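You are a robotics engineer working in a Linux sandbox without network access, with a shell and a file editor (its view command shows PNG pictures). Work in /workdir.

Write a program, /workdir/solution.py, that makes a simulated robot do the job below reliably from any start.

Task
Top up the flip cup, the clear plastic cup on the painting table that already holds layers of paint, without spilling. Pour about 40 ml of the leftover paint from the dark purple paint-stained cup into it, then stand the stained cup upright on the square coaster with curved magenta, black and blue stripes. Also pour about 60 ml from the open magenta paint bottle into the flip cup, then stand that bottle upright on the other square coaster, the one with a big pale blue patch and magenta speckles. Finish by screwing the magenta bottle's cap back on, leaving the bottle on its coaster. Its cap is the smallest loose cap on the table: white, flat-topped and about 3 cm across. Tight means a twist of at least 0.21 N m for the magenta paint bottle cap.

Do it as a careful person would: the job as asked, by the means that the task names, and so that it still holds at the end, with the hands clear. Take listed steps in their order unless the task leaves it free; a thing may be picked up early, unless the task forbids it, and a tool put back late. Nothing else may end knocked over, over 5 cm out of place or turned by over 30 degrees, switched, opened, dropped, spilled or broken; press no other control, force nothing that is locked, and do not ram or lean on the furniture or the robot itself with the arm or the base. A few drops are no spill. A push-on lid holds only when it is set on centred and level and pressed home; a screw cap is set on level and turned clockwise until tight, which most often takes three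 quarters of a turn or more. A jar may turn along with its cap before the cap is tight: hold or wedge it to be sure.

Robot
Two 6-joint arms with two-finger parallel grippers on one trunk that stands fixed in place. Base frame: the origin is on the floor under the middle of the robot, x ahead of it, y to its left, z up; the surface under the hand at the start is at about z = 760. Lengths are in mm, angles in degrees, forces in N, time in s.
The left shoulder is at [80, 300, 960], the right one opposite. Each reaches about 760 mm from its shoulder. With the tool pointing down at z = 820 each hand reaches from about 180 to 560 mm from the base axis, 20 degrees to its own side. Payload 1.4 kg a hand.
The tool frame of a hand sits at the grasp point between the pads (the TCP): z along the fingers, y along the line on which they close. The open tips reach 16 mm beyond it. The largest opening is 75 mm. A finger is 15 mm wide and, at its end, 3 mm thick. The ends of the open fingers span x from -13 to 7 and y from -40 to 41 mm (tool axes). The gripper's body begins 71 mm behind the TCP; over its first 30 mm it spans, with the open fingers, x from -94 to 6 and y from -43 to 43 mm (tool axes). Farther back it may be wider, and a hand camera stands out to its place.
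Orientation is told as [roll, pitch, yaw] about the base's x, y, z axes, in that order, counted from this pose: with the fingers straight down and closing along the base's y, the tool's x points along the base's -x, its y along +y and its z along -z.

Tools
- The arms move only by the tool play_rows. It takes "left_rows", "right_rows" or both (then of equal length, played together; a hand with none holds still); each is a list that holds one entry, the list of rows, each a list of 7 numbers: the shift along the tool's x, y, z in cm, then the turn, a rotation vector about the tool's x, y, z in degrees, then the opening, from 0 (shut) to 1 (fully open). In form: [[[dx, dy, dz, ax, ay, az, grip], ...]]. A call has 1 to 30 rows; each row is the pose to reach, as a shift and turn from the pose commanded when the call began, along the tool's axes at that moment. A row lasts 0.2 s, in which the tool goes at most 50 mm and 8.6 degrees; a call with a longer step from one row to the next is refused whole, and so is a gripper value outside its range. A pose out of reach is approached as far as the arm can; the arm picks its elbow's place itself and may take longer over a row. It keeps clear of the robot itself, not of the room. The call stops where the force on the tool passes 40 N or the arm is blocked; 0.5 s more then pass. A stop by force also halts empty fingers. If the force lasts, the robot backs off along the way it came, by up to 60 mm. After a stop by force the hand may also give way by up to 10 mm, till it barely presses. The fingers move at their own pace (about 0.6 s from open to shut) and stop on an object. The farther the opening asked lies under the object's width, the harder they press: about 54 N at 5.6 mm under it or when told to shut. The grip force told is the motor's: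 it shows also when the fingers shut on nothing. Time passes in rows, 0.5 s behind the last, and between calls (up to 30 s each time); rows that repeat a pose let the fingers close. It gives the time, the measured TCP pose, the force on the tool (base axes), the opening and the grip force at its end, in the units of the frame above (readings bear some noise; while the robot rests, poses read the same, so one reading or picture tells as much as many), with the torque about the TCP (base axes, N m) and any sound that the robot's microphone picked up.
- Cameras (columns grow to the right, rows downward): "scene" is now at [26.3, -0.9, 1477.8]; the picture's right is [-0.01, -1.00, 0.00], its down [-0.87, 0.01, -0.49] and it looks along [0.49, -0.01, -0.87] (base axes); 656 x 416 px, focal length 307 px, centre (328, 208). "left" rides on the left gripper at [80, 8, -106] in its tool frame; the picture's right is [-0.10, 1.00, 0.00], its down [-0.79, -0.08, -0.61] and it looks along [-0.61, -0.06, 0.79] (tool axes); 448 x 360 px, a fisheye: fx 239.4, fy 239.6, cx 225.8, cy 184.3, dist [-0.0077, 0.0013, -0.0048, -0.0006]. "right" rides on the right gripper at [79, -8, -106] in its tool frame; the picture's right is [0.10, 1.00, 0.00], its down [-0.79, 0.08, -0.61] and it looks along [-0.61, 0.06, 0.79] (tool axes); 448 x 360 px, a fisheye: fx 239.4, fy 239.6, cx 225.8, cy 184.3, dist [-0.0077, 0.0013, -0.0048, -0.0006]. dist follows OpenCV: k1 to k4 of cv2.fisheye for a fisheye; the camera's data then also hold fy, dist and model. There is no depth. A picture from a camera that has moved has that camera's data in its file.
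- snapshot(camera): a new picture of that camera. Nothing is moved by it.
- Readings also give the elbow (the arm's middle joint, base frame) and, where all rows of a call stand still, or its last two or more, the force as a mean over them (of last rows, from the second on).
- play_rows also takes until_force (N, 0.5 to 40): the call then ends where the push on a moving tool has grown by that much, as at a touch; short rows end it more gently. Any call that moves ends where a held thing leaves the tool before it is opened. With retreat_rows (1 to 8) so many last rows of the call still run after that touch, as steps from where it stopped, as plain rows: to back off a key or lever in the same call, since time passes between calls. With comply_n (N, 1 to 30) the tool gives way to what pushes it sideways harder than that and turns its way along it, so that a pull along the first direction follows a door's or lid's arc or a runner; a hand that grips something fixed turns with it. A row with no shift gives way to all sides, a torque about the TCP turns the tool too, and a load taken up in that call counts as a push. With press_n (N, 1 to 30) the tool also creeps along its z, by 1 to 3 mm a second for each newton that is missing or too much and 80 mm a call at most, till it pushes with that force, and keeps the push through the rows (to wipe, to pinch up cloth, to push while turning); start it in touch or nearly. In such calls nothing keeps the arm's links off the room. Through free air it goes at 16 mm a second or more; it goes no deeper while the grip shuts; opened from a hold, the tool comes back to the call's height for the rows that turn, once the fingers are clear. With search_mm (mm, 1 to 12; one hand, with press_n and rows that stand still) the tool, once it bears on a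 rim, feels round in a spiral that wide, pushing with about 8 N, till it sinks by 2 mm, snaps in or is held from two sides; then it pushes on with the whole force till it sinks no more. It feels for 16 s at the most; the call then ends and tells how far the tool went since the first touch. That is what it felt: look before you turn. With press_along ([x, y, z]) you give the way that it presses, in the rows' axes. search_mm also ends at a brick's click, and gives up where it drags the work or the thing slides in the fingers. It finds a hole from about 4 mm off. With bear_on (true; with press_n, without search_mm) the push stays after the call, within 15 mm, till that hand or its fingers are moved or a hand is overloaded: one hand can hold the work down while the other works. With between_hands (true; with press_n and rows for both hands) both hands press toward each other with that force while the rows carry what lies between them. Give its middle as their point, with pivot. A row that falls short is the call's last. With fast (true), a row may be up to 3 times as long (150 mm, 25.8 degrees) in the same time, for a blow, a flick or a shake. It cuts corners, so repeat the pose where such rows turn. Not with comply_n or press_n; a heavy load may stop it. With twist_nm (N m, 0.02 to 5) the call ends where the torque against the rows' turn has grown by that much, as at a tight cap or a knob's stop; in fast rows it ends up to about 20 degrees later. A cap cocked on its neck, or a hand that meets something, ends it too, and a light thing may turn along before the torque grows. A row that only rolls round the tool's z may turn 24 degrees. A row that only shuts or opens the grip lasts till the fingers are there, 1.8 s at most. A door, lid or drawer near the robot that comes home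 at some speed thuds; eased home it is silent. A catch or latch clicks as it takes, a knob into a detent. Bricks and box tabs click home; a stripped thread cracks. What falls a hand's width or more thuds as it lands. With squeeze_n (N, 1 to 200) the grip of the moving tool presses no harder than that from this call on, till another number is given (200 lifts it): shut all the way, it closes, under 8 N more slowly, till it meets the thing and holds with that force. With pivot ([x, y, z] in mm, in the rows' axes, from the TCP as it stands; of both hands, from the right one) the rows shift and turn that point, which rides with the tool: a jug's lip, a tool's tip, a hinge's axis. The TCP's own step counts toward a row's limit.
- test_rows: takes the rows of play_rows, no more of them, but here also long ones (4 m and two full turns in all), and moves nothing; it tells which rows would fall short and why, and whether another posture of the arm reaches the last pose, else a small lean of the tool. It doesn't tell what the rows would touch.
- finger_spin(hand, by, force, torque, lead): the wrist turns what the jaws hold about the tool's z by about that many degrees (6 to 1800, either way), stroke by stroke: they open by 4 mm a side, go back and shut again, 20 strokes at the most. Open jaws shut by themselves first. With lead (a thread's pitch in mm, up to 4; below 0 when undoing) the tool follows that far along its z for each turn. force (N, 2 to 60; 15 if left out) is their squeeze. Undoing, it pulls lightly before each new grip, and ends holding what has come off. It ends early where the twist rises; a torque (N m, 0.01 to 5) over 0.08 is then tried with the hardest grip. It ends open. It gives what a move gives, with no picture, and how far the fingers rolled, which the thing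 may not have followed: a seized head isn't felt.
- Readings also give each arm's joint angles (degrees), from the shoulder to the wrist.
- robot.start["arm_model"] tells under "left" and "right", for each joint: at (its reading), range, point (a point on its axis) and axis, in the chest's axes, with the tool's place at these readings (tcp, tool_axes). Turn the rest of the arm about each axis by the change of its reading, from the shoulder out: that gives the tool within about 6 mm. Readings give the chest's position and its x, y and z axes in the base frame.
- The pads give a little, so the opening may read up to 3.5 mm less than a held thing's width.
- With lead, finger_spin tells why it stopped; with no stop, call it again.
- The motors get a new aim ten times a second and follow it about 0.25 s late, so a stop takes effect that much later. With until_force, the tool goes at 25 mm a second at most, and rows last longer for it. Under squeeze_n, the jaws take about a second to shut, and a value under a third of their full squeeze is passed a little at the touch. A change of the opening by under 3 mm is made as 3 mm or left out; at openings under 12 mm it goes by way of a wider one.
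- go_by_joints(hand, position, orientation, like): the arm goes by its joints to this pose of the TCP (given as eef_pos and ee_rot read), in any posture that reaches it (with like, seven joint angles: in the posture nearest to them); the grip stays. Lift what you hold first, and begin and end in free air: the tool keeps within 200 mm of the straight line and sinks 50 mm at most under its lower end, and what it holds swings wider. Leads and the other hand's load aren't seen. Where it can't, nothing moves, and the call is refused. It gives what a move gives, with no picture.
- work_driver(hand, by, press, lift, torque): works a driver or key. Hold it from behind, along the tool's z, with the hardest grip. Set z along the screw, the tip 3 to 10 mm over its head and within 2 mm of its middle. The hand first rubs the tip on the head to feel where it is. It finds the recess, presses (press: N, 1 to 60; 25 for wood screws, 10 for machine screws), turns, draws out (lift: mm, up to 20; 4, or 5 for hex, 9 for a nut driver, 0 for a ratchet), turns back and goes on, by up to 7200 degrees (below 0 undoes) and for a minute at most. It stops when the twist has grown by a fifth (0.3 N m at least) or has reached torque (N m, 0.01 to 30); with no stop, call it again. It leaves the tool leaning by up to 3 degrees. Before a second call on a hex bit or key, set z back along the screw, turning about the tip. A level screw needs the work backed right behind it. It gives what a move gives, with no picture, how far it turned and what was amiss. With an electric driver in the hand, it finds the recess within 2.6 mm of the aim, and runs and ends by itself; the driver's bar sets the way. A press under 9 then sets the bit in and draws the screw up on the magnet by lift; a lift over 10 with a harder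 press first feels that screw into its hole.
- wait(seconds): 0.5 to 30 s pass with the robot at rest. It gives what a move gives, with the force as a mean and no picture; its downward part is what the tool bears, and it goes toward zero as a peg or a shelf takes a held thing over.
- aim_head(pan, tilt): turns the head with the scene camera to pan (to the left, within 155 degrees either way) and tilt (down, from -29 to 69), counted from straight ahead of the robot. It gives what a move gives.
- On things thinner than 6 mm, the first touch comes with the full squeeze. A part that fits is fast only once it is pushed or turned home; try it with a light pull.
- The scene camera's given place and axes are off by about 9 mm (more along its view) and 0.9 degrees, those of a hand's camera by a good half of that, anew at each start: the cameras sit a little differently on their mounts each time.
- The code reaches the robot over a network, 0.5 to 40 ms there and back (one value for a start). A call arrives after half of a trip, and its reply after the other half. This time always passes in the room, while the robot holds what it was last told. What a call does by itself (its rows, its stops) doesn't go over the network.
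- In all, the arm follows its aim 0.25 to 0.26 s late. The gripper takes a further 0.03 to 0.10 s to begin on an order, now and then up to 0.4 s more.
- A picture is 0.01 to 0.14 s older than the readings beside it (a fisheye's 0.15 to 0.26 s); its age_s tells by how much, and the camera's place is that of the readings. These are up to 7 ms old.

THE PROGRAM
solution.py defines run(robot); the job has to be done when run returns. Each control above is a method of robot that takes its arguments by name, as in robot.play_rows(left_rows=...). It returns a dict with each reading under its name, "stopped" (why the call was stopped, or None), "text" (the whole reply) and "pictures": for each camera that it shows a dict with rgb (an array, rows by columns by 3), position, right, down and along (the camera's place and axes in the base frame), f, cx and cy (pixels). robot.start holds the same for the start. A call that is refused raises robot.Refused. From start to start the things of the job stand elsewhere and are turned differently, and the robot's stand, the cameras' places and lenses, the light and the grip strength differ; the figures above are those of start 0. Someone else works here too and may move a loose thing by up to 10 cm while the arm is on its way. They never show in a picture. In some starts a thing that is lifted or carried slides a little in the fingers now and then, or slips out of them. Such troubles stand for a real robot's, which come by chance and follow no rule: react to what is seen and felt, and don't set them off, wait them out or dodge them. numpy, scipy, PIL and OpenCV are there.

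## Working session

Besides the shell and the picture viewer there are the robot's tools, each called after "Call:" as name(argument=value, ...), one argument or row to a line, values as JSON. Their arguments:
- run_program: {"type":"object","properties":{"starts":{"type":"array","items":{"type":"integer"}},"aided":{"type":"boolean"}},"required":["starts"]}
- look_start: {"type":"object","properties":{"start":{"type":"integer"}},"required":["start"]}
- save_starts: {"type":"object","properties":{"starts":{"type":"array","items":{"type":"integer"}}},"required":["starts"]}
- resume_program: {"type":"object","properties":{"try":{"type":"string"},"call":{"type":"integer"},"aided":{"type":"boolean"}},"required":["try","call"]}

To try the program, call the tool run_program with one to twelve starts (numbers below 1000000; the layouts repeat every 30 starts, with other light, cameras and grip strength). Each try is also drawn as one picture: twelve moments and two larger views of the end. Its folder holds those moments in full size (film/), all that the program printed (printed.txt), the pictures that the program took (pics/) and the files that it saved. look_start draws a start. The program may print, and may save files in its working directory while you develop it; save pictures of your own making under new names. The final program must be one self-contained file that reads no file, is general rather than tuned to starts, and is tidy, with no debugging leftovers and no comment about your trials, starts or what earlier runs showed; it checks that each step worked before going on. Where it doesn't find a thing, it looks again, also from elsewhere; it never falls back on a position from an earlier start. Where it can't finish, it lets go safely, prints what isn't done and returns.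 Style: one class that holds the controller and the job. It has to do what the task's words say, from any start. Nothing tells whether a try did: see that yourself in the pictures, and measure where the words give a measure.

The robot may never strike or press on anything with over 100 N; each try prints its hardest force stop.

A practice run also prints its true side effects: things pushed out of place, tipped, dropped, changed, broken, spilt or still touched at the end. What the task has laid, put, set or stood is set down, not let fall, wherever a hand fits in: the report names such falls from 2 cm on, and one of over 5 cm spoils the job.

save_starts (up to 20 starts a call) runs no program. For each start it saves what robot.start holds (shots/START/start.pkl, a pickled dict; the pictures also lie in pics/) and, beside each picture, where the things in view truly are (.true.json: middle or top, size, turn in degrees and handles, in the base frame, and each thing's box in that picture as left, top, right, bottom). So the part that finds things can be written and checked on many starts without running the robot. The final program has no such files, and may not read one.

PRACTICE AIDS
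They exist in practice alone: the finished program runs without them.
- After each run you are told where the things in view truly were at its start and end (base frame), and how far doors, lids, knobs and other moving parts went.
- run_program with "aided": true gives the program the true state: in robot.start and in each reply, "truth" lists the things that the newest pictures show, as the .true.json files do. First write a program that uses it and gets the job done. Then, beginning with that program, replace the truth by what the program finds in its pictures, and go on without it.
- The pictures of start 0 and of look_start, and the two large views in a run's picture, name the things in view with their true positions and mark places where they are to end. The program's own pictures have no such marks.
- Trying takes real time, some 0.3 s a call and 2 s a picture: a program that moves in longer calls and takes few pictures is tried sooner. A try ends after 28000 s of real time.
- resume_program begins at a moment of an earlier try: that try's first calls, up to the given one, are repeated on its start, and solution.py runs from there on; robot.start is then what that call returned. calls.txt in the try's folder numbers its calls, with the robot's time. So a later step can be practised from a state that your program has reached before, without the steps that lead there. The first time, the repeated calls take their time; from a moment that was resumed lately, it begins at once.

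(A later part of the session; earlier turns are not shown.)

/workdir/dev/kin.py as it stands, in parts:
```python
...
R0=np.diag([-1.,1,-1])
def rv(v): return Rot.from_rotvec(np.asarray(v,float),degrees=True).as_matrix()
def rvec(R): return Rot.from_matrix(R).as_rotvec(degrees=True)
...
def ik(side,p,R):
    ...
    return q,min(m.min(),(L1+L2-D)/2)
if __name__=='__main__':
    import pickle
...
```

Call:
run_program(
  starts=[0],
  aided=true,
)

```text
start 0: the program ran to its end; ended at 41 s after 37 calls; force stops 0; side effects: none; picture: runs/002_start0/film.png
truly, at the start (base frame, mm): paint stained cup middle [477.0, 259.0, 822.0], turned 174.0 degrees; flip cup middle [590.0, -34.0, 822.0], turned -175.0 degrees; magenta and black coaster middle [327.0, 208.0, 763.0], turned 76.0 degrees; magenta paint bottle middle [579.0, -152.0, 845.0], turned 139.0 degrees; pale blue and magenta coaster middle [441.0, -2.0, 763.0], turned -65.0 degrees; magenta paint bottle cap middle [420.0, -110.0, 768.0], turned -90.0 degrees; toothpick middle [677.0, 255.0, 761.0], turned -66.0 degrees; purple coated stir stick middle [700.0, -350.0, 761.0], turned -4.0 degrees; clean stir stick middle [696.0, -380.0, 761.0], turned -1.0 degrees; clean stir stick middle [692.0, -410.0, 761.0], turned 2.0 degrees; plastic riser middle [718.0, 476.0, 791.0], turned -90.0 degrees; orange stained stir stick middle [668.0, 56.0, 761.0], turned -85.0 degrees; plastic riser middle [739.0, 44.0, 791.0], turned -90.0 degrees
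truly, at the end (base frame, mm): paint stained cup middle [477.0, 259.0, 822.0], turned 174.0 degrees; flip cup middle [590.0, -34.0, 822.0], turned -175.0 degrees; magenta and black coaster middle [327.0, 208.0, 763.0], turned 76.0 degrees; magenta paint bottle middle [579.0, -152.0, 845.0], turned 139.0 degrees; pale blue and magenta coaster middle [441.0, -2.0, 763.0], turned -65.0 degrees; magenta paint bottle cap middle [420.0, -110.0, 768.0], turned -90.0 degrees; orange stained stir stick middle [668.0, 56.0, 761.0], turned -85.0 degrees; plastic riser middle [739.0, 44.0, 791.0], turned -90.0 degrees
67.5 913.9] err [-0.2 -0.9 -0.4] [0.3 0.5 0.5] F [3.2, -0.4, 1.1] [0.01, 0.12, 0.1] w 74.9 0.1
cup 300 0 55 [412. 251. 990.] [ 8. 12.  0. 88. 63. 92.  8.] 25
 left t 10.6 cmd [412.4 251.  989.8] err [-1.9  0.8  0. ] [-0.3 -0.4 -0.2] F [-7.9, 2.0, -3.7] [-0.08, -0.08, -0.1] w 74.9 0.0
flip 330 -40 50 [ 510.   23. 1006.] [31. 58.  0. 14. 86. 87. -8.] -12
flip 260 -40 45 [535.   1. 948.] [32. 65.  0. 14. 75. 86. -8.] -3
flip 240 -40 30 [526.  10. 917.] [31. 36.  0. 79. 23. 84. -7.] 41
 left t 13.6 cmd [525.5   9.7 916.8] err [1.  2.2 3.8] [-0.  -0.2  0.6] F [4.8, -2.8, 1.6] [0.07, 0.09, 0.13] w 74.9 0.1
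flip 330 -40 50 [ 510.   23. 1006.] [31. 58.  0. 14. 86. 87. -8.] -12
 left t 16.8 cmd [ 380.  310. 1000.] err [ 0.5 -1.6 -4.7] [-0.3  0.6 -0.2] F [-3.1, -0.8, -3.5] [-0.05, -0.07, 0.06] w 74.9 0.0
bot 340 15 55 [ 492. -167. 1046.] [17. 51.  0. 14. 98. 91.  2.] -10
bot 300 15 35 [ 463. -175.  981.] [ 18.   9.   0. 100.  34.  92.   2.] 54
 right t 18.6 cmd [ 462.9 -174.8  980.6] err [ 1.1 -0.1  4.3] [ 0.5 -0.2 -0.1] F [4.2, 1.7, 1.7] [-0.01, 0.1, -0.04] w 74.9 0.1
bot 270 15 20 [ 460. -176.  935.] [ 18.   2.   0. 127.  -1.  92.   2.] 48
 right t 20.1 cmd [ 460.1 -175.6  935.1] err [ 0.8  0.8 -1.1] [ 0.3  0.9 -0.2] F [4.0, 1.3, 2.3] [-0.01, 0.12, -0.04] w 74.9 0.1
bot 340 15 55 [ 492. -167. 1046.] [17. 51.  0. 14. 98. 91.  2.] -10
cap 300 25 65 [ 385. -117.  944.] [29. 26.  0. 80. 67. 90.  4.] 21
 right t 22.5 cmd [ 385.4 -117.3  944.4] err [ 0.8 -2.3  1.1] [-0.3 -0.7 -0.1] F [0.1, -0.3, 0.2] [0.01, -0.05, 0.06] w 74.9 0.1
cap 200 25 70 [430. -96. 853.] [28. 46.  0. 69. 63. 90.  3.] 25
 right t 24.2 cmd [430.4 -96.3 852.8] err [-2.6 -0.8  2.8] [-0.2 -0.4 -0.1] F [-6.7, -3.0, -0.5] [-0.03, 0.03, -0.03] w 74.9 0.0
 right t 26.6 cmd [ 380. -250. 1000.] err [ 0.8  1.4 -4.7] [-0.1  0.8  0.3] F [4.6, -0.2, 0.8] [0.05, 0.04, 0.07] w 74.9 0.1
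 right t 30.0 cmd [ 380. -100. 1020.] err [ 1.  -1.3  4.4] [ 0.6 -0.2 -0.5] F [0.4, 0.2, 2.6] [-0.04, 0.16, -0.12] w 74.9 0.1
(array([ 42.683638  , -21.06556132,   0.        , 113.01771661,
        28.94601189,  66.09711866, -13.63012852]), np.float64(59.05398811362623))
 left t 33.5 cmd [ 276.3   21.6 1103. ] err [1.1 2.2 1.9] [0.  0.2 0.9] F [0.6, 2.0, -0.4] [0.04, 0.0, -0.01] w 74.9 0.1
 right t 37.1 cmd [ 380. -100. 1020.] err [0.6 0.1 3.8] [-0.2 -0.3  0.2] F [0.2, 0.6, 3.3] [-0.06, 0.08, -0.01] w 74.9 0.0
 right t 41.1 cmd [ 380. -100. 1020.] err [-0.2 -0.4 -3.2] [0.1 0.7 0.1] F [2.4, -1.1, -0.8] [0.04, 0.05, 0.01] w 0.0 36.8
```

```bash
cd /workdir; ls runs/002_start0 runs/002_start0/pics | head -120 | tr '\n' ' '; echo; head -c 2500 runs/002_start0/printed.txt; head -20 runs/002_start0/calls.txt | cut -c1-200
```

```text
runs/002_start0: calls.txt film film.png pics printed.txt solution.py v000_scene_up.pkl v001_scene_up.pkl v002_left_cup.pkl v003_left_cup.pkl v004_left_cup.pkl v005_left_cup.pkl v006_left_flip.pkl v007_scene_l.pkl v008_right_bot.pkl v009_right_bot.pkl v010_right_cap.pkl v011_right_cap.pkl v012_scene_r.pkl v013_left_grip.pkl v014_scene_grip.pkl v015_left_grip.pkl v016_scene_grip.pkl v017_left_grip.pkl v018_right_shut.pkl  runs/002_start0/pics: 000_left.json 000_left.png 000_right.json 000_right.png 000_scene.json 000_scene.png 003_scene.json 003_scene.png 005_scene.json 005_scene.png 007_left.json 007_left.png 009_left.json 009_left.png 011_left.json 011_left.png 014_left.json 014_left.png 016_left.json 016_left.png 017_scene.json 017_scene.png 020_right.json 020_right.png 023_right.json 023_right.png 025_right.json 025_right.png 028_right.json 028_right.png 029_scene.json 029_scene.png 034_left.json 034_left.png 035_scene.json 035_scene.png 037_left.json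 037_left.png 038_scene.json 038_scene.png 040_left.json 040_left.png 041_right.json 041_right.png 
<class 'list'> {'name': 'paint stained cup', 'centre': [477.0, 259.0, 822.0], 'size': [92.0, 89.0, 124.0], 'yaw': 174.0, 'tilt': 0, 'foot_top_z': [760.0, 884.0]}
 left t 1.4 cmd [ 380.  310. 1000.] err [-1.1 -0.7 -5.3] [0.2 0.9 0.1] F [-2.2, -1.8, -4.6] [0.05, -0.08, 0.06] w 74.9 0.0
time_s: 1.4
left_eef_pos: [378.9, 309.3, 994.7]
left_ee_rot: [0.2, -9.1, 0.1]
left_wrist_force: [-2.2, -1.8, -4.6]
left_ft_torque: [0.05, -0.08, 0.06]
left_gripper_width: 74.9
left_grip_force: 0.0
left_joint angles: [-1.5, 11.6, 0.0, 87.6, 71.7, 90.0, -1.4]
left_elbow: [133.0, 301.9, 1219.2]
right_eef_pos: [398.1, -299.7, 884.4]
right_ee_rot: [-0.5, -0.2, 0.6]
right_wrist_force: [0.4, -0.4, 0.5]
right_ft_torque: [-0.01, -0.02, 0.02]
right_gripper_width: 74.9
right_grip_force: 0.1
right_joint angles: [0.3, 26.8, 0.0, 93.3, 59.8, 90.5, -0.3]
right_elbow: [199.0, -299.0, 1195.9]
left joints allow a turn about the tool's z of: [120.0, -120.0]
chest position: [0.1, -0.1, 960.1]
chest axes: [[1.0, 0.0, 0.0], [0.0, 1.0, 0.0], [0.0, 0.0, 1.0]]
head pan, tilt: [-0.8, 60.5]
dict_keys(['stopped', 'text', 'time_s', 'left_eef_pos', 'left_ee_rot', 'left_wrist_force', 'left_ft_torque', 'left_gripper_width', 'left_grip_force', 'left_joint angles', 'left_elbow', 'right_eef_pos', 'right_ee_rot', 'right_wrist_force', 'right_ft_torque', 'right_gripper_width', 'right_grip_force', 'right_joint angles', 'right_elbow', "left joints allow a turn about the tool's z of", 'chest position', 'chest axes', 'head pan, tilt', 'truth', 'pictures']) []
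 right t 2.7 cmd [ 380. -310. 1000.] err [-0.4  0.8 -5.2] [-0.2  1.  -0. ] F [2.9, -0.4, -1.2] [0.02, -0.02, 0.01] w 74.9 0.0
time_s: 3.8
left_eef_pos: [378.9, 309.3, 995.0]
left_ee_rot: [0.2, -9.2, 0.1]
left_wrist_force: [-1.3, -1.5, -1.0]
left_ft_torque: [0.02, -0.02, 0.02]
left_gripper_width: 74.9
left_grip_force: 0.0
left_joint angles: [-1.5, 11.6, 0.0, 87.5, 71.8, 90.0, -1.3]
left_elbow: [133.0, 301.9, 1219.2]
right_eef_pos: [379.7, -309.5, 995.0]
right_ee_rot: [-0.2, -9.0, -0.1]
right_wrist_force: [1.0, 1.0, -0.7]
right_ft_torque: [0.02, 0.0, -0.02]
right_gripper_width: 74.9
right_grip_force: 0.0
right_joint angles: [-1.6, 11.8, 0.0, 87.2, 71.9, 89.9, -1.5]
right_elbow: [133.9, -302.0, 1218.0]
chest position: [0.1, -0.1, 960.1]
chest axes: [[1.0, 0.0, 0.0], [0.0, 1.0, 0.0], [0.0, 0.0, 1.0]]
head pan, tilt: [-0.1, 50.1] []
cup 300 0 60 [427. 251. 995.] [ 7. 21.  0. 76. 72. 92.  7.] 16
 left t 5.1 cmd [427.3 251.  994.8] err [-1.7  0.4  0.6] [-0.3 -0.1 -0.2] 1 1.4 s play_rows
2 2.7 s play_rows
3 2.7 s snapshot
4 3.8 s aim_head
5 3.9 s snapshot
6 5.1 s play_rows
7 5.4 s snapshot
8 6.8 s play_rows
9 7.1 s snapshot
10 8.6 s play_rows
11 8.9 s snapshot
12 10.6 s play_rows
13 10.9 s snapshot
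14 13.6 s play_rows
15 13.9 s snapshot
16 13.9 s snapshot
17 16.8 s play_rows
18 18.6 s play_rows
19 18.9 s snapshot
20 20.1 s play_rows
```

```bash
cd /workdir; cat > dev/mont.py <<'E'
import sys,pickle,cv2,numpy as np,glob
def load(f):
    d=pickle.load(open(f,'rb')); im=d['pic']['rgb'][:,:,::-1]
    if d['cam']!='scene': im=im[::-1,::-1]
    return np.ascontiguousarray(im)
def mont(ims,cols,scale,out):
    H=max(i.shape[0] for i in ims); W=max(i.shape[1] for i in ims)
    ims=[cv2.copyMakeBorder(i,0,H-i.shape[0],0,W-i.shape[1],0) for i in ims]
    while len(ims)%cols: ims.append(ims[0]*0)
    m=np.vstack([np.hstack(ims[i:i+cols]) for i in range(0,len(ims),cols)])
    cv2.imwrite(out,cv2.resize(m,None,fx=scale,fy=scale,interpolation=cv2.INTER_CUBIC if scale>=1 else cv2.INTER_AREA))
if __name__=='__main__':
    run,cols,scale=sys.argv[1],int(sys.argv[2]),float(sys.argv[3])
    d=glob.glob(f'/workdir/runs/{run}*')[0]
    ims=[]
    for n in sys.argv[4:]:
        f=glob.glob(f'{d}/v{int(n):03d}_*.pkl')[0]; im=load(f)
        cv2.putText(im,f.split('/')[-1][:-4],(3,12),0,.4,(0,255,255)); ims.append(im)
    mont(ims,cols,scale,'/workdir/view/a.png')
E
python3 dev/mont.py 002 3 1.1 2 3 4 6 8 9 11 13 15
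```

```text
(no output)
```

View /workdir/view/a.png

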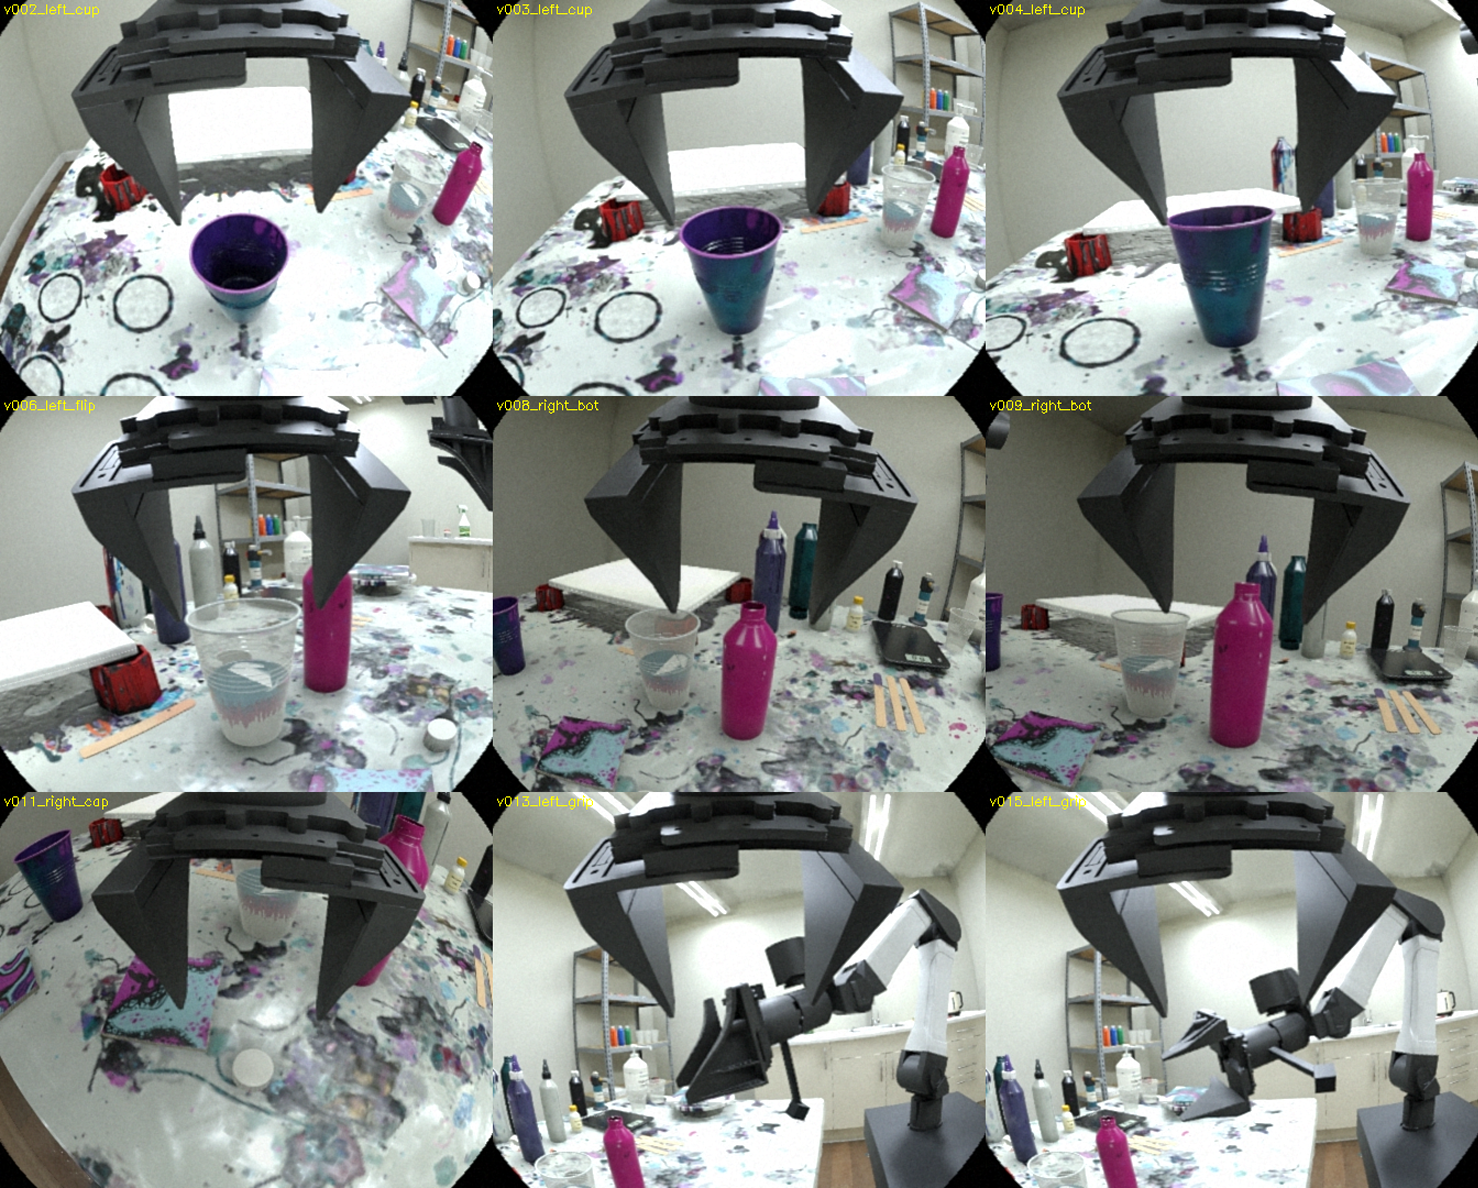

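```bash
cd /workdir; python3 -c "
import sys; sys.path.insert(0,'dev')
from mont import *
g=lambda n:load(glob.glob(f'runs/002*/v{n:03d}_*')[0])
up=lambda a,s:cv2.resize(a,None,fx=s,fy=s,interpolation=cv2.INTER_CUBIC)
mont([up(g(6)[175:325,160:290],4),up(g(1)[170:245,305:370],8),up(g(9)[160:330,100:270],3.5),up(g(13)[140:320,160:330],3.3),up(g(15)[140:320,150:330],3.1),up(g(2)[180:305,160:280],4.5)],3,.9,'view/a.png')
"
```

```text
(no output)
```

View /workdir/view/a.png

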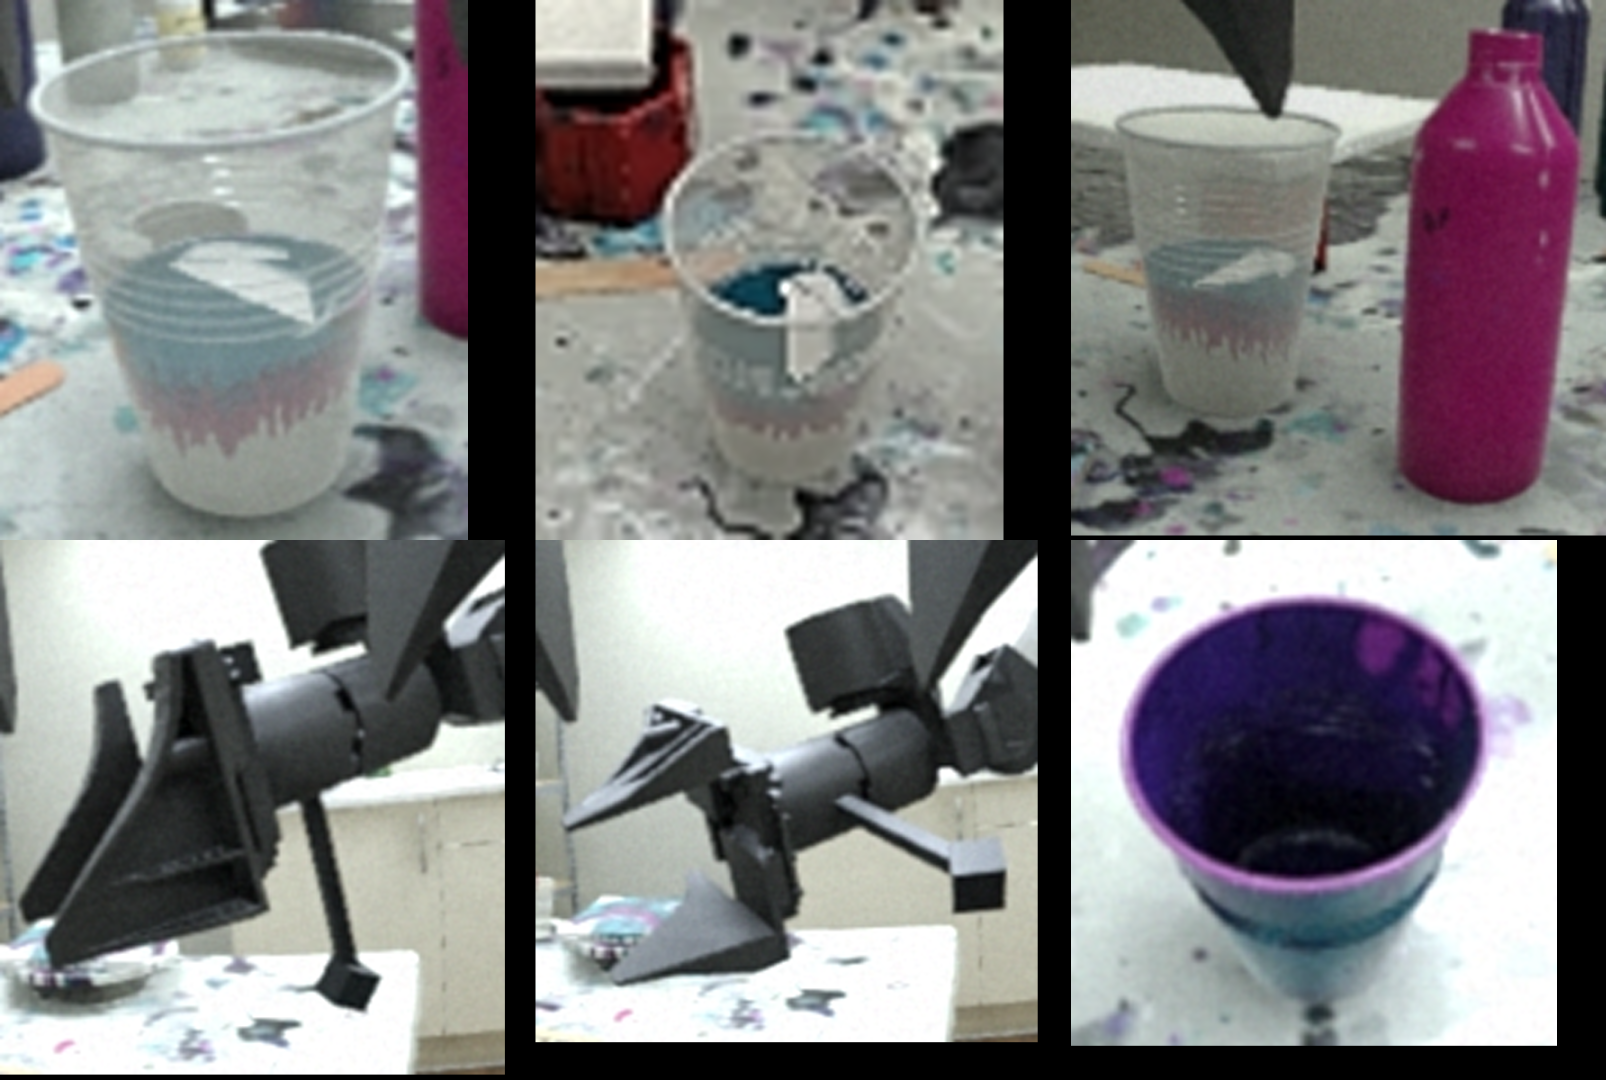

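```bash
cd /workdir; cat > dev/vis.py <<'E'
import numpy as np, cv2
from scipy.optimize import least_squares
from kin import *
TABLE=760.
class View:
    def __init__(s,pic):
        s.rgb=np.ascontiguousarray(pic['rgb']); s.c=np.array(pic['position'],float)
        A=np.array([pic['right'],pic['down'],pic['along']],float).T
        u,_,vt=np.linalg.svd(A); s.R=u@vt
        s.f=np.array([pic['f'],pic.get('fy',pic['f'])],float); s.o=np.array([pic['cx'],pic['cy']],float)-PIX
        s.k=np.array(pic['dist'],float) if pic.get('model')=='fisheye' else None
        s.c0,s.R0=s.c.copy(),s.R.copy()
    def pix(s,d):
        if s.k is None: return d[...,:2]/np.maximum(d[...,2:],1e-3)*s.f+s.o
        r=np.maximum(np.hypot(d[...,0],d[...,1]),1e-9); t=np.minimum(np.arctan2(r,d[...,2]),1.5); u=t*t; k=s.k
        return d[...,:2]*(t*(1+u*(k[0]+u*(k[1]+u*(k[2]+u*k[3]))))/r)[...,None]*s.f+s.o
    def project(s,P): return s.pix((np.asarray(P,float)-s.c)@s.R)
    def local(s,px):
        m=(np.asarray(px,float)-s.o)/s.f
        if s.k is None:
            d=np.concatenate([m,np.ones_like(m[...,:1])],-1); return d/np.linalg.norm(d,axis=-1,keepdims=True)
        r=np.maximum(np.linalg.norm(m,axis=-1),1e-9); t=r.copy(); k=s.k
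        for _ in range(5):
            u=t*t; t=r/(1+u*(k[0]+u*(k[1]+u*(k[2]+u*k[3]))))
        return np.concatenate([m*(np.sin(t)/r)[...,None],np.cos(t)[...,None]],-1)
    def rays(s,px): return s.local(px)@s.R.T
    def onplane(s,px,z):
        d=s.rays(px); t=(z-s.c[2])/np.minimum(d[...,2],-1e-3); return s.c+d*t[...,None]
PIX=0.5
def sample(img,px,border=0):
    return cv2.remap(img,px[...,0].astype(np.float32),px[...,1].astype(np.float32),cv2.INTER_LINEAR,borderMode=cv2.BORDER_CONSTANT,borderValue=border)
def bandpass(rgb,s1,s2):
    g=np.log(rgb.astype(np.float32)+20)
    return cv2.GaussianBlur(g,(0,0),s1)-cv2.GaussianBlur(g,(0,0),s2)
def matches(v,ref,search,half=9,stride=9,thr=.6):
    H,W=v.rgb.shape[:2]
    a=bandpass(cv2.resize(v.rgb,(W//2,H//2),interpolation=cv2.INTER_AREA),.7,4)
    g=np.stack(np.meshgrid(np.arange(W),np.arange(H)),-1).astype(float)
    P=v.onplane(g,TABLE); q=ref.project(P)
    ok=(v.rays(g)[...,2]<-.2)&(q>0).all(-1)&(q<ref.rgb.shape[1::-1]).all(-1)
    b=cv2.remap(ref.rgb,q[...,0].astype(np.float32),q[...,1].astype(np.float32),cv2.INTER_CUBIC,borderMode=cv2.BORDER_REPLICATE)
    b=bandpass(cv2.resize(b,(W//2,H//2),interpolation=cv2.INTER_AREA),.7,4)
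    b=cv2.copyMakeBorder(b,*[search]*4,cv2.BORDER_CONSTANT,value=0)
    out=[]
    for y in range(half,H//2-half,stride):
        for x in range(half,W//2-half,stride):
            if not ok[2*y,2*x]: continue
            t=a[y-half:y+half+1,x-half:x+half+1]
            if t.std()<.015: continue
            c=cv2.matchTemplate(b[y-half:y+half+1+2*search,x-half:x+half+1+2*search],t,cv2.TM_CCOEFF_NORMED)
            _,m,_,(i,j)=cv2.minMaxLoc(c)
            if m<thr or not(0<i<2*search and 0<j<2*search): continue
            n=c[j-1:j+2,i-1:i+2].astype(float)
            gr=np.array([n[1,2]-n[1,0],n[2,1]-n[0,1]])/2; xy=(n[0,0]+n[2,2]-n[0,2]-n[2,0])/4
            Hs=-np.array([[n[1,0]+n[1,2]-2*m,xy],[xy,n[0,1]+n[2,1]-2*m]])
            if np.linalg.eigvalsh(Hs)[0]<.02: continue
            d=np.linalg.solve(Hs,gr)
            p=np.array([2*x+.5,2*y+.5]); out.append([*p,*(p+2*(np.array([i,j])-search+d)),m])
    out=np.array(out).reshape(-1,5)
    return out[:,:2],v.onplane(out[:,2:4],TABLE),out[:,4]
def localize(v,ref):
    for search,scale in((18,4),(5,1.2),(3,.7)):
        px,P,m=matches(v,ref,search)
        if len(px)<8: return None
        def res(x,w=1):
            R=rv(x[3:])@v.R0
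            return np.r_[((v.pix((P-v.c0-x[:3])@R)-px)*w).ravel(),x[:3]/20,x[3:]/6]
        x=np.r_[v.c-v.c0,rvec(v.R@v.R0.T)]
        if search>10:
            d=px-v.project(P); D=np.linalg.norm(d[:,None]-d,axis=-1)<7
            k=D[D.sum(1).argmax()]; x=least_squares(res,x,args=(k[:,None]*1.,),loss='cauchy',f_scale=2).x
        x=least_squares(res,x,loss='cauchy',f_scale=scale).x
        v.c=v.c0+x[:3]; v.R=rv(x[3:])@v.R0
    e=np.linalg.norm(v.project(P)-px,axis=1); k=e<1.5
    v.px,v.P=px[k],P[k]
    return x,k.sum(),len(k),np.sqrt((e[k]**2).mean())
E
cat > dev/t1.py <<'E'
import pickle,glob,time
from vis import *
from mont import mont
np.set_printoptions(precision=1,suppress=True,linewidth=150)
L=[pickle.load(open(f,'rb')) for f in sorted(glob.glob('/workdir/runs/002*/v*.pkl'))]
ref=View(L[1]['pic']); ims=[]
def circ(c,r,z): a=np.linspace(0,6.28,60); return np.c_[c[0]+r*np.cos(a),c[1]+r*np.sin(a),a*0+z]
for i,d in enumerate(L):
    if d['cam']=='scene' or d['tag'] in('grip','shut'): continue
    v=View(d['pic']); t=time.time(); r=localize(v,ref); print(i,d['cam'],d['read'][d['cam']+'_joint angles'],r,round(time.time()-t,2))
    im=v.rgb[:,:,::-1].copy()
    for p in v.px: cv2.circle(im,tuple(p.astype(int)),2,(0,0,255),-1)
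    T=d['T']
    for n,r_,z in(('paint stained cup',46,884),('flip cup',46,884),('magenta paint bottle',29,760),('magenta paint bottle',13,930),('magenta paint bottle cap',16,777)):
        cv2.polylines(im,[(v.project(circ(T[n]['centre'],r_,z))*16).astype(np.int32)],False,(0,255,0),1,cv2.LINE_AA,4)
    ims.append(im[::-1,::-1].copy())
mont(ims,3,1,'/workdir/view/a.png')
E
cd dev; python3 t1.py
```

```text
2 left [7.2, 20.2, 0.0, 76.3, 71.4, 91.2, 6.9] (array([-16.4,  -0.4,  -3.1,   0.9,   0.6,   0.7]), np.int64(103), 119, np.float64(0.6085080183343259)) 1.43
3 left [9.8, -5.7, 0.0, 118.8, 35.6, 94.9, 8.2] (array([-16.6,   0.3,  -3.4,   0.7,   0.7,   0.8]), np.int64(95), 107, np.float64(0.584409155069205)) 0.97
4 left [4.6, -15.3, 0.0, 143.3, 5.6, 86.6, -3.5] (array([-16.9,  -1.3,  -4.2,   0.3,   0.4,   0.8]), np.int64(65), 75, np.float64(0.46777228654667685)) 0.81
5 left [7.8, 11.4, 0.0, 89.3, 62.1, 92.0, 7.3] (array([-16.5,   0.5,  -3.1,   0.8,   0.7,   0.7]), np.int64(94), 103, np.float64(0.6027314288923649)) 1.54
6 left [30.5, 35.3, 0.0, 79.2, 23.6, 84.2, -6.7] (array([-16.7,   1.6,  -4.1,   1. ,   0.8,   1.1]), np.int64(86), 95, np.float64(0.5905399849765061)) 1.13
8 right [17.5, 8.9, 0.0, 99.0, 34.8, 91.3, 2.3] (array([-18.1,  -0.4,  -0.3,  -0.5,   2.1,  -0.3]), np.int64(82), 96, np.float64(0.6277781803548671)) 1.0
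9 right [17.9, 2.4, 0.0, 126.0, 0.5, 92.1, 2.3] (array([-19.4,   0.1,  -2. ,  -0.6,   2. ,  -0.3]), np.int64(66), 81, np.float64(0.6143820283941043)) 1.13
10 right [28.9, 25.4, 0.0, 80.5, 66.7, 91.1, 3.9] (array([-14.4,   1.6,   2.5,  -1.4,   1.7,  -0.5]), np.int64(149), 187, np.float64(0.6671899439126887)) 1.55
11 right [28.7, 45.1, 0.0, 69.8, 62.8, 90.5, 3.8] (array([-16. ,   2.7,   2.9,  -1.4,   1.4,  -0.3]), np.int64(173), 198, np.float64(0.5908066060475176)) 1.45
```

View /workdir/view/a.png

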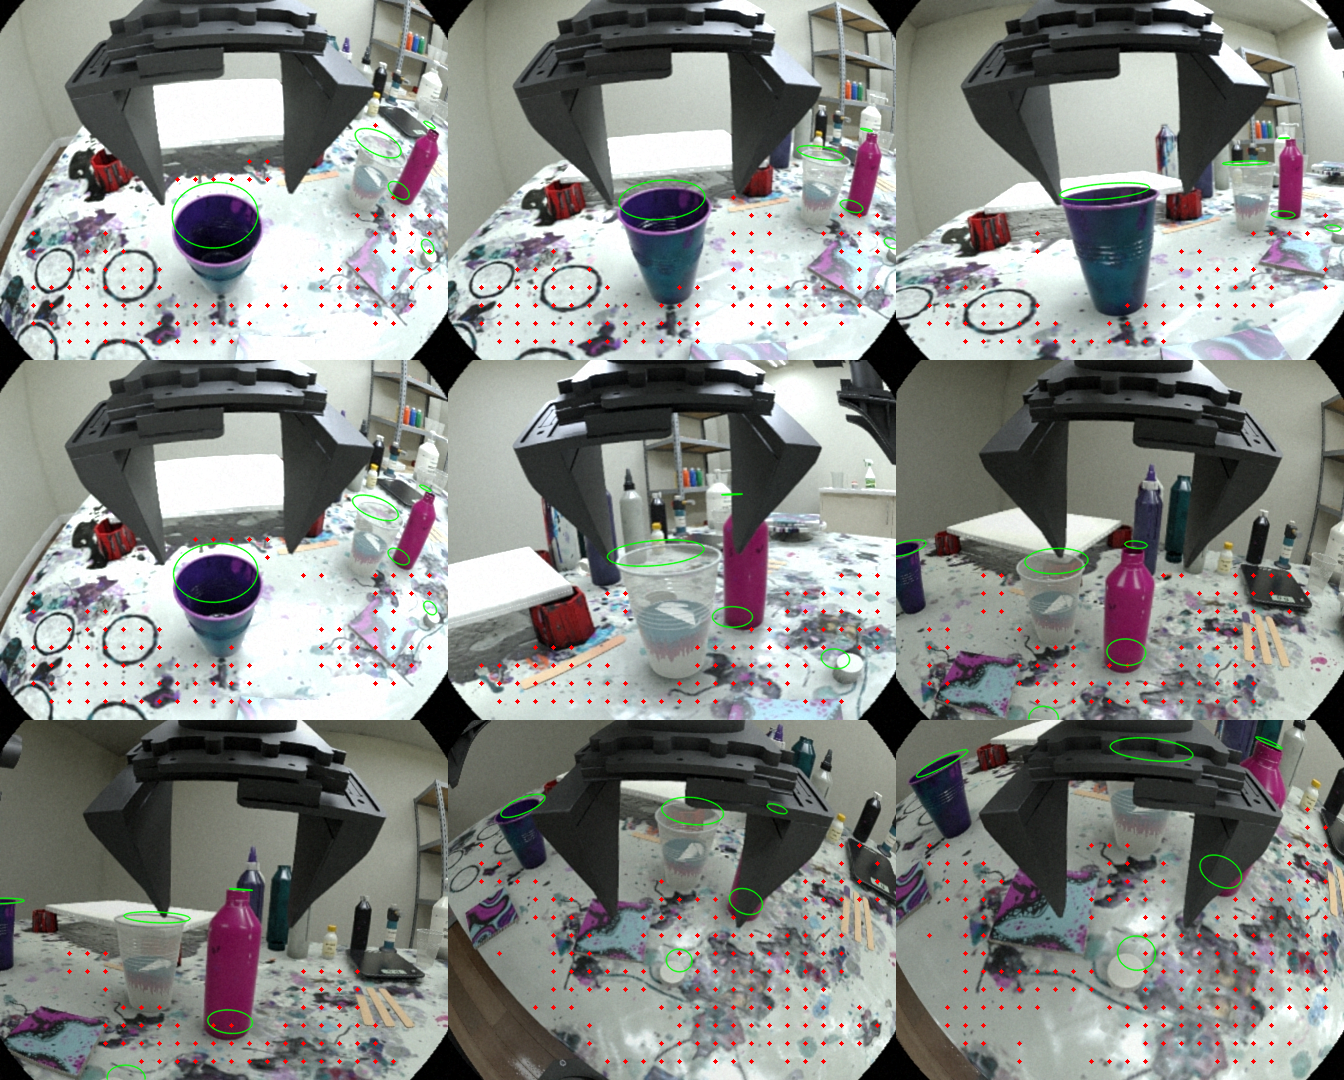

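```bash
cd /workdir/dev; cat > t2.py <<'E'
import pickle,glob,time
from vis import *
from mont import mont
np.set_printoptions(precision=1,suppress=True,linewidth=150)
L=[pickle.load(open(f,'rb')) for f in sorted(glob.glob('/workdir/runs/002*/v*.pkl'))]
ref=View(L[1]['pic']); V={}
for i in (2,3,4,5,6,8,9,10,11):
    V[i]=v=View(L[i]['pic']); localize(v,ref); v.q=ref.project(v.P)
ks=list(V)
def setx(x):
    ref.c=ref.c0+x[:3]; ref.R=rv(x[3:6])@ref.R0
    for j,i in enumerate(ks):
        y=x[6+6*j:12+6*j]; v=V[i]; v.c=v.c0+y[:3]; v.R=rv(y[3:])@v.R0
def res(x):
    setx(x); r=[x[:3]/6,x[3:6]/.6]
    for j,i in enumerate(ks):
        y=x[6+6*j:12+6*j]; v=V[i]; r+=[(v.project(ref.onplane(v.q,TABLE))-v.px).ravel()/.7,y[:3]/8,y[3:]/3]
    return np.concatenate(r)
x=least_squares(res,np.zeros(6+6*len(ks)),loss='soft_l1').x; setx(x); print(x.reshape(-1,6))
T=L[0]['T']; ims=[]
def side(v,c,ax_off=0):
    d=c[:2]-v.c[:2]; d/=np.linalg.norm(d); n=np.array([d[1],-d[0]])
    s=np.arange(-60,60,.2); z=np.arange(185,-20,-.2)
    S,Z=np.meshgrid(s,z); P=np.dstack([c[0]+S*n[0],c[1]+S*n[1],Z+760])
    im=cv2.remap(v.rgb,*[a.astype(np.float32) for a in np.moveaxis(v.project(P),-1,0)],cv2.INTER_CUBIC)[:,:,::-1].copy()
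    for k in range(0,181,10): y=int((185-k)*5); cv2.line(im,(0,y),(600,y),(0,255,255) if k%50==0 else (0,160,0),1); cv2.putText(im,str(k),(0,y),0,.4,(0,0,255))
    for k in range(-50,51,10): cv2.line(im,(300+5*k,0),(300+5*k,1025),(0,255,255) if k==0 else (0,160,0),1)
    print(v.c-[c[0],c[1],760])
    return im
for i,n in((4,'paint stained cup'),(9,'magenta paint bottle'),(9,'flip cup')): ims.append(side(V[i],np.array(T[n]['centre'])))
mont(ims,3,.9,'/workdir/view/a.png')
E
python3 t2.py
```

```text
[[ 7.4 -4.3  0.3  0.4 -0.6 -0.1]
 [-0.7  0.6 -0.4  1.1  0.2  0.4]
 [-0.7  1.9 -1.7  0.8  0.3  0.6]
 [-0.3  1.  -2.4  0.4  0.3  0.6]
 [-1.   1.8 -0.8  1.   0.2  0.5]
 [ 1.2  2.4 -1.6  1.2  0.7  0.8]
 [-2.9 -2.  -0.1 -0.4  1.7 -0.5]
 [-3.5 -0.7 -1.9 -0.5  1.8 -0.6]
 [-0.1 -0.1  3.2 -1.2  1.3 -0.7]
 [-0.8  1.4  3.5 -1.2  1.1 -0.5]]
[-222.7   39.   165.9]
[-248.7  -64.7  177.2]
[-259.7 -182.7  177.2]
```

View /workdir/view/a.png

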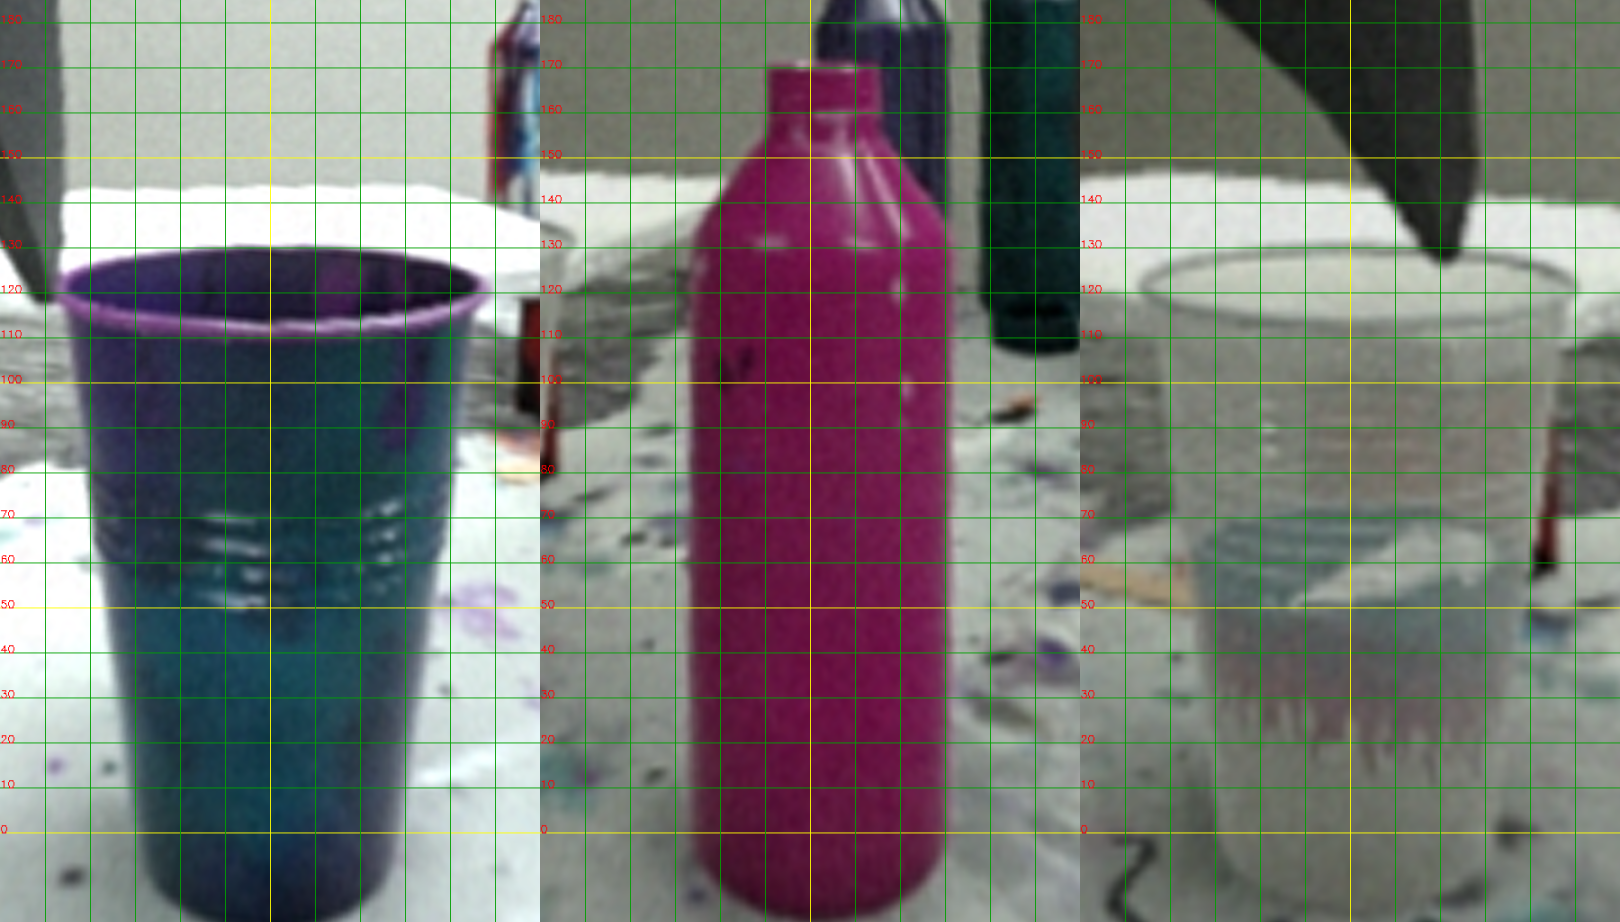

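```bash
cd /workdir/dev; cat > lay.py <<'E'
import json,os,numpy as np
names={'paint stained cup':'cup','flip cup':'flip','magenta and black coaster':'c1','magenta paint bottle':'bot','pale blue and magenta coaster':'c2','magenta paint bottle cap':'cap'}
def truth(s):
    T={}
    for c in ['scene','left','right']:
        for t in json.load(open(f'/workdir/shots/{s}/pics/000_{c}.true.json'))['things']:
            T.setdefault(names.get(t['name'],t['name']),t)
    return T
LAY=[{k:np.array(v['centre'][:2]) for k,v in truth(s).items()} for s in range(20)]
E
cat > t3.py <<'E'
from kin import *; from lay import *
def frame(az,pitch,roll=0): return rv([0,0,az])@rv([0,pitch-90,0])@R0@rv([0,0,roll])
def rng(h,p,f,lim=5):
    ok=[a for a in range(-180,180,5) if ik(h,np.array(p,float),f(a))[1]>lim]
    runs=[]
    for a in ok:
        if runs and a-runs[-1][1]==5: runs[-1][1]=a
        else: runs.append([a,a])
    return ' '.join(f'{a}..{b}' for a,b in runs).ljust(20)
print('cup up40 | c1 up40 | bot up25 | c2 up25 R | c2 L up30 | cap screw 62')
for i,L in enumerate(LAY):
    print(i,rng('left',[*L['cup'],798],lambda a:frame(a,40,180)),'|',rng('left',[*L['c1'],805],lambda a:frame(a,40,180)),'|',rng('right',[*L['bot'],845],lambda a:frame(a,25,180)),'|',rng('right',[*L['c2'],852],lambda a:frame(a,25,180)),'|',rng('left',[*L['c2'],840],lambda a:frame(a,25,0)),'|',rng('right',[*L['c2'],940],lambda a:frame(a,62)))
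E
python3 t3.py
```

```text
cup up40 | c1 up40 | bot up25 | c2 up25 R | c2 L up30 | cap screw 62
0 -100..-60 50..90     | -145..-65 25..105    | -55..-50 80..90      | -40..-25 100..115    | -120..40             | -35..110            
1 -110..-75 40..70     | -150..-70 20..100    | -75..-55 70..85      | -45..-25 100..120    | -120..40             | -45..120            
2 -115..-75 35..75     | -155..-85 15..80     | -85..-50 60..90      | -45..-15 100..125    | -130..35             | -55..135            
3 -105..-65 45..85     | -145..-60 25..115    | -65..-40 75..105     | -45..-15 95..125     | -130..30             | -55..135            
4 -85..-70 50..70      | -125..-75 35..85     | -60..-60 75..75      | -40..-20 100..120    | -120..45             | -30..110            
5 -120..-80 35..75     | -170..-75 10..100    | -70..-40 75..105     | -45..-10 100..130    | -130..30             | -55..145            
6 -100..-75 40..65     | -130..-75 30..80     | -55..-55 75..75      | -45..-25 95..115     | -120..40             | -40..115            
7 -105..-75 40..70     | -150..-100 10..60    | -75..-55 70..90      | -50..-30 90..110     | -115..30             | -55..110            
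8 -100..-75 45..70     | -135..-85 25..70     | -65..-65 65..65      | -60..-30 85..110     | -120..25             | -65..120            
9 -95..-75 45..65      | -130..-75 30..80     |                      | -50..-30 90..110     | -115..30             | -45..105            
10 -100..-60 50..95     | -175..-65 10..120    | -70..-50 75..95      | -40..-15 105..130    | -125..35             | -45..135            
11 -105..-65 45..85     | -145..-80 20..85     | -65..-60 70..75      | -55..-30 85..110     | -120..25             | -65..120            
12 -85..-65 55..70      | -125..-70 35..85     |                      | -45..-25 95..115     | -120..40             | -40..110            
13 -120..-65 40..90     | -160..-80 10..90     | -70..-60 70..80      | -45..-20 100..125    | -125..35             | -50..130            
14 -110..-75 40..70     | -145..-100 10..55    | -65..-55 75..85      | -60..-25 85..115     | -125..25             | -70..130            
15 -90..-50 60..100     | -135..-40 45..140    | -65..-40 80..105     | -30..-10 110..135    | -120..35             | -35..135            
16 -105..-65 50..90     | -150..-55 30..120    | -60..-45 80..100     | -35..-10 110..130    | -120..35             | -35..135            
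17 -95..-80 40..60      | -125..-65 40..95     | -60..-55 75..80      | -45..-25 95..120     | -120..35             | -50..120            
18 -115..-75 35..75     | -160..-75 10..95     | -70..-50 75..90      | -55..-15 90..125     | -135..25             | -65..135            
19 -105..-60 50..95     | -145..-80 15..80     | -65..-50 75..90      | -45..-15 100..125    | -130..35             | -55..135            
```

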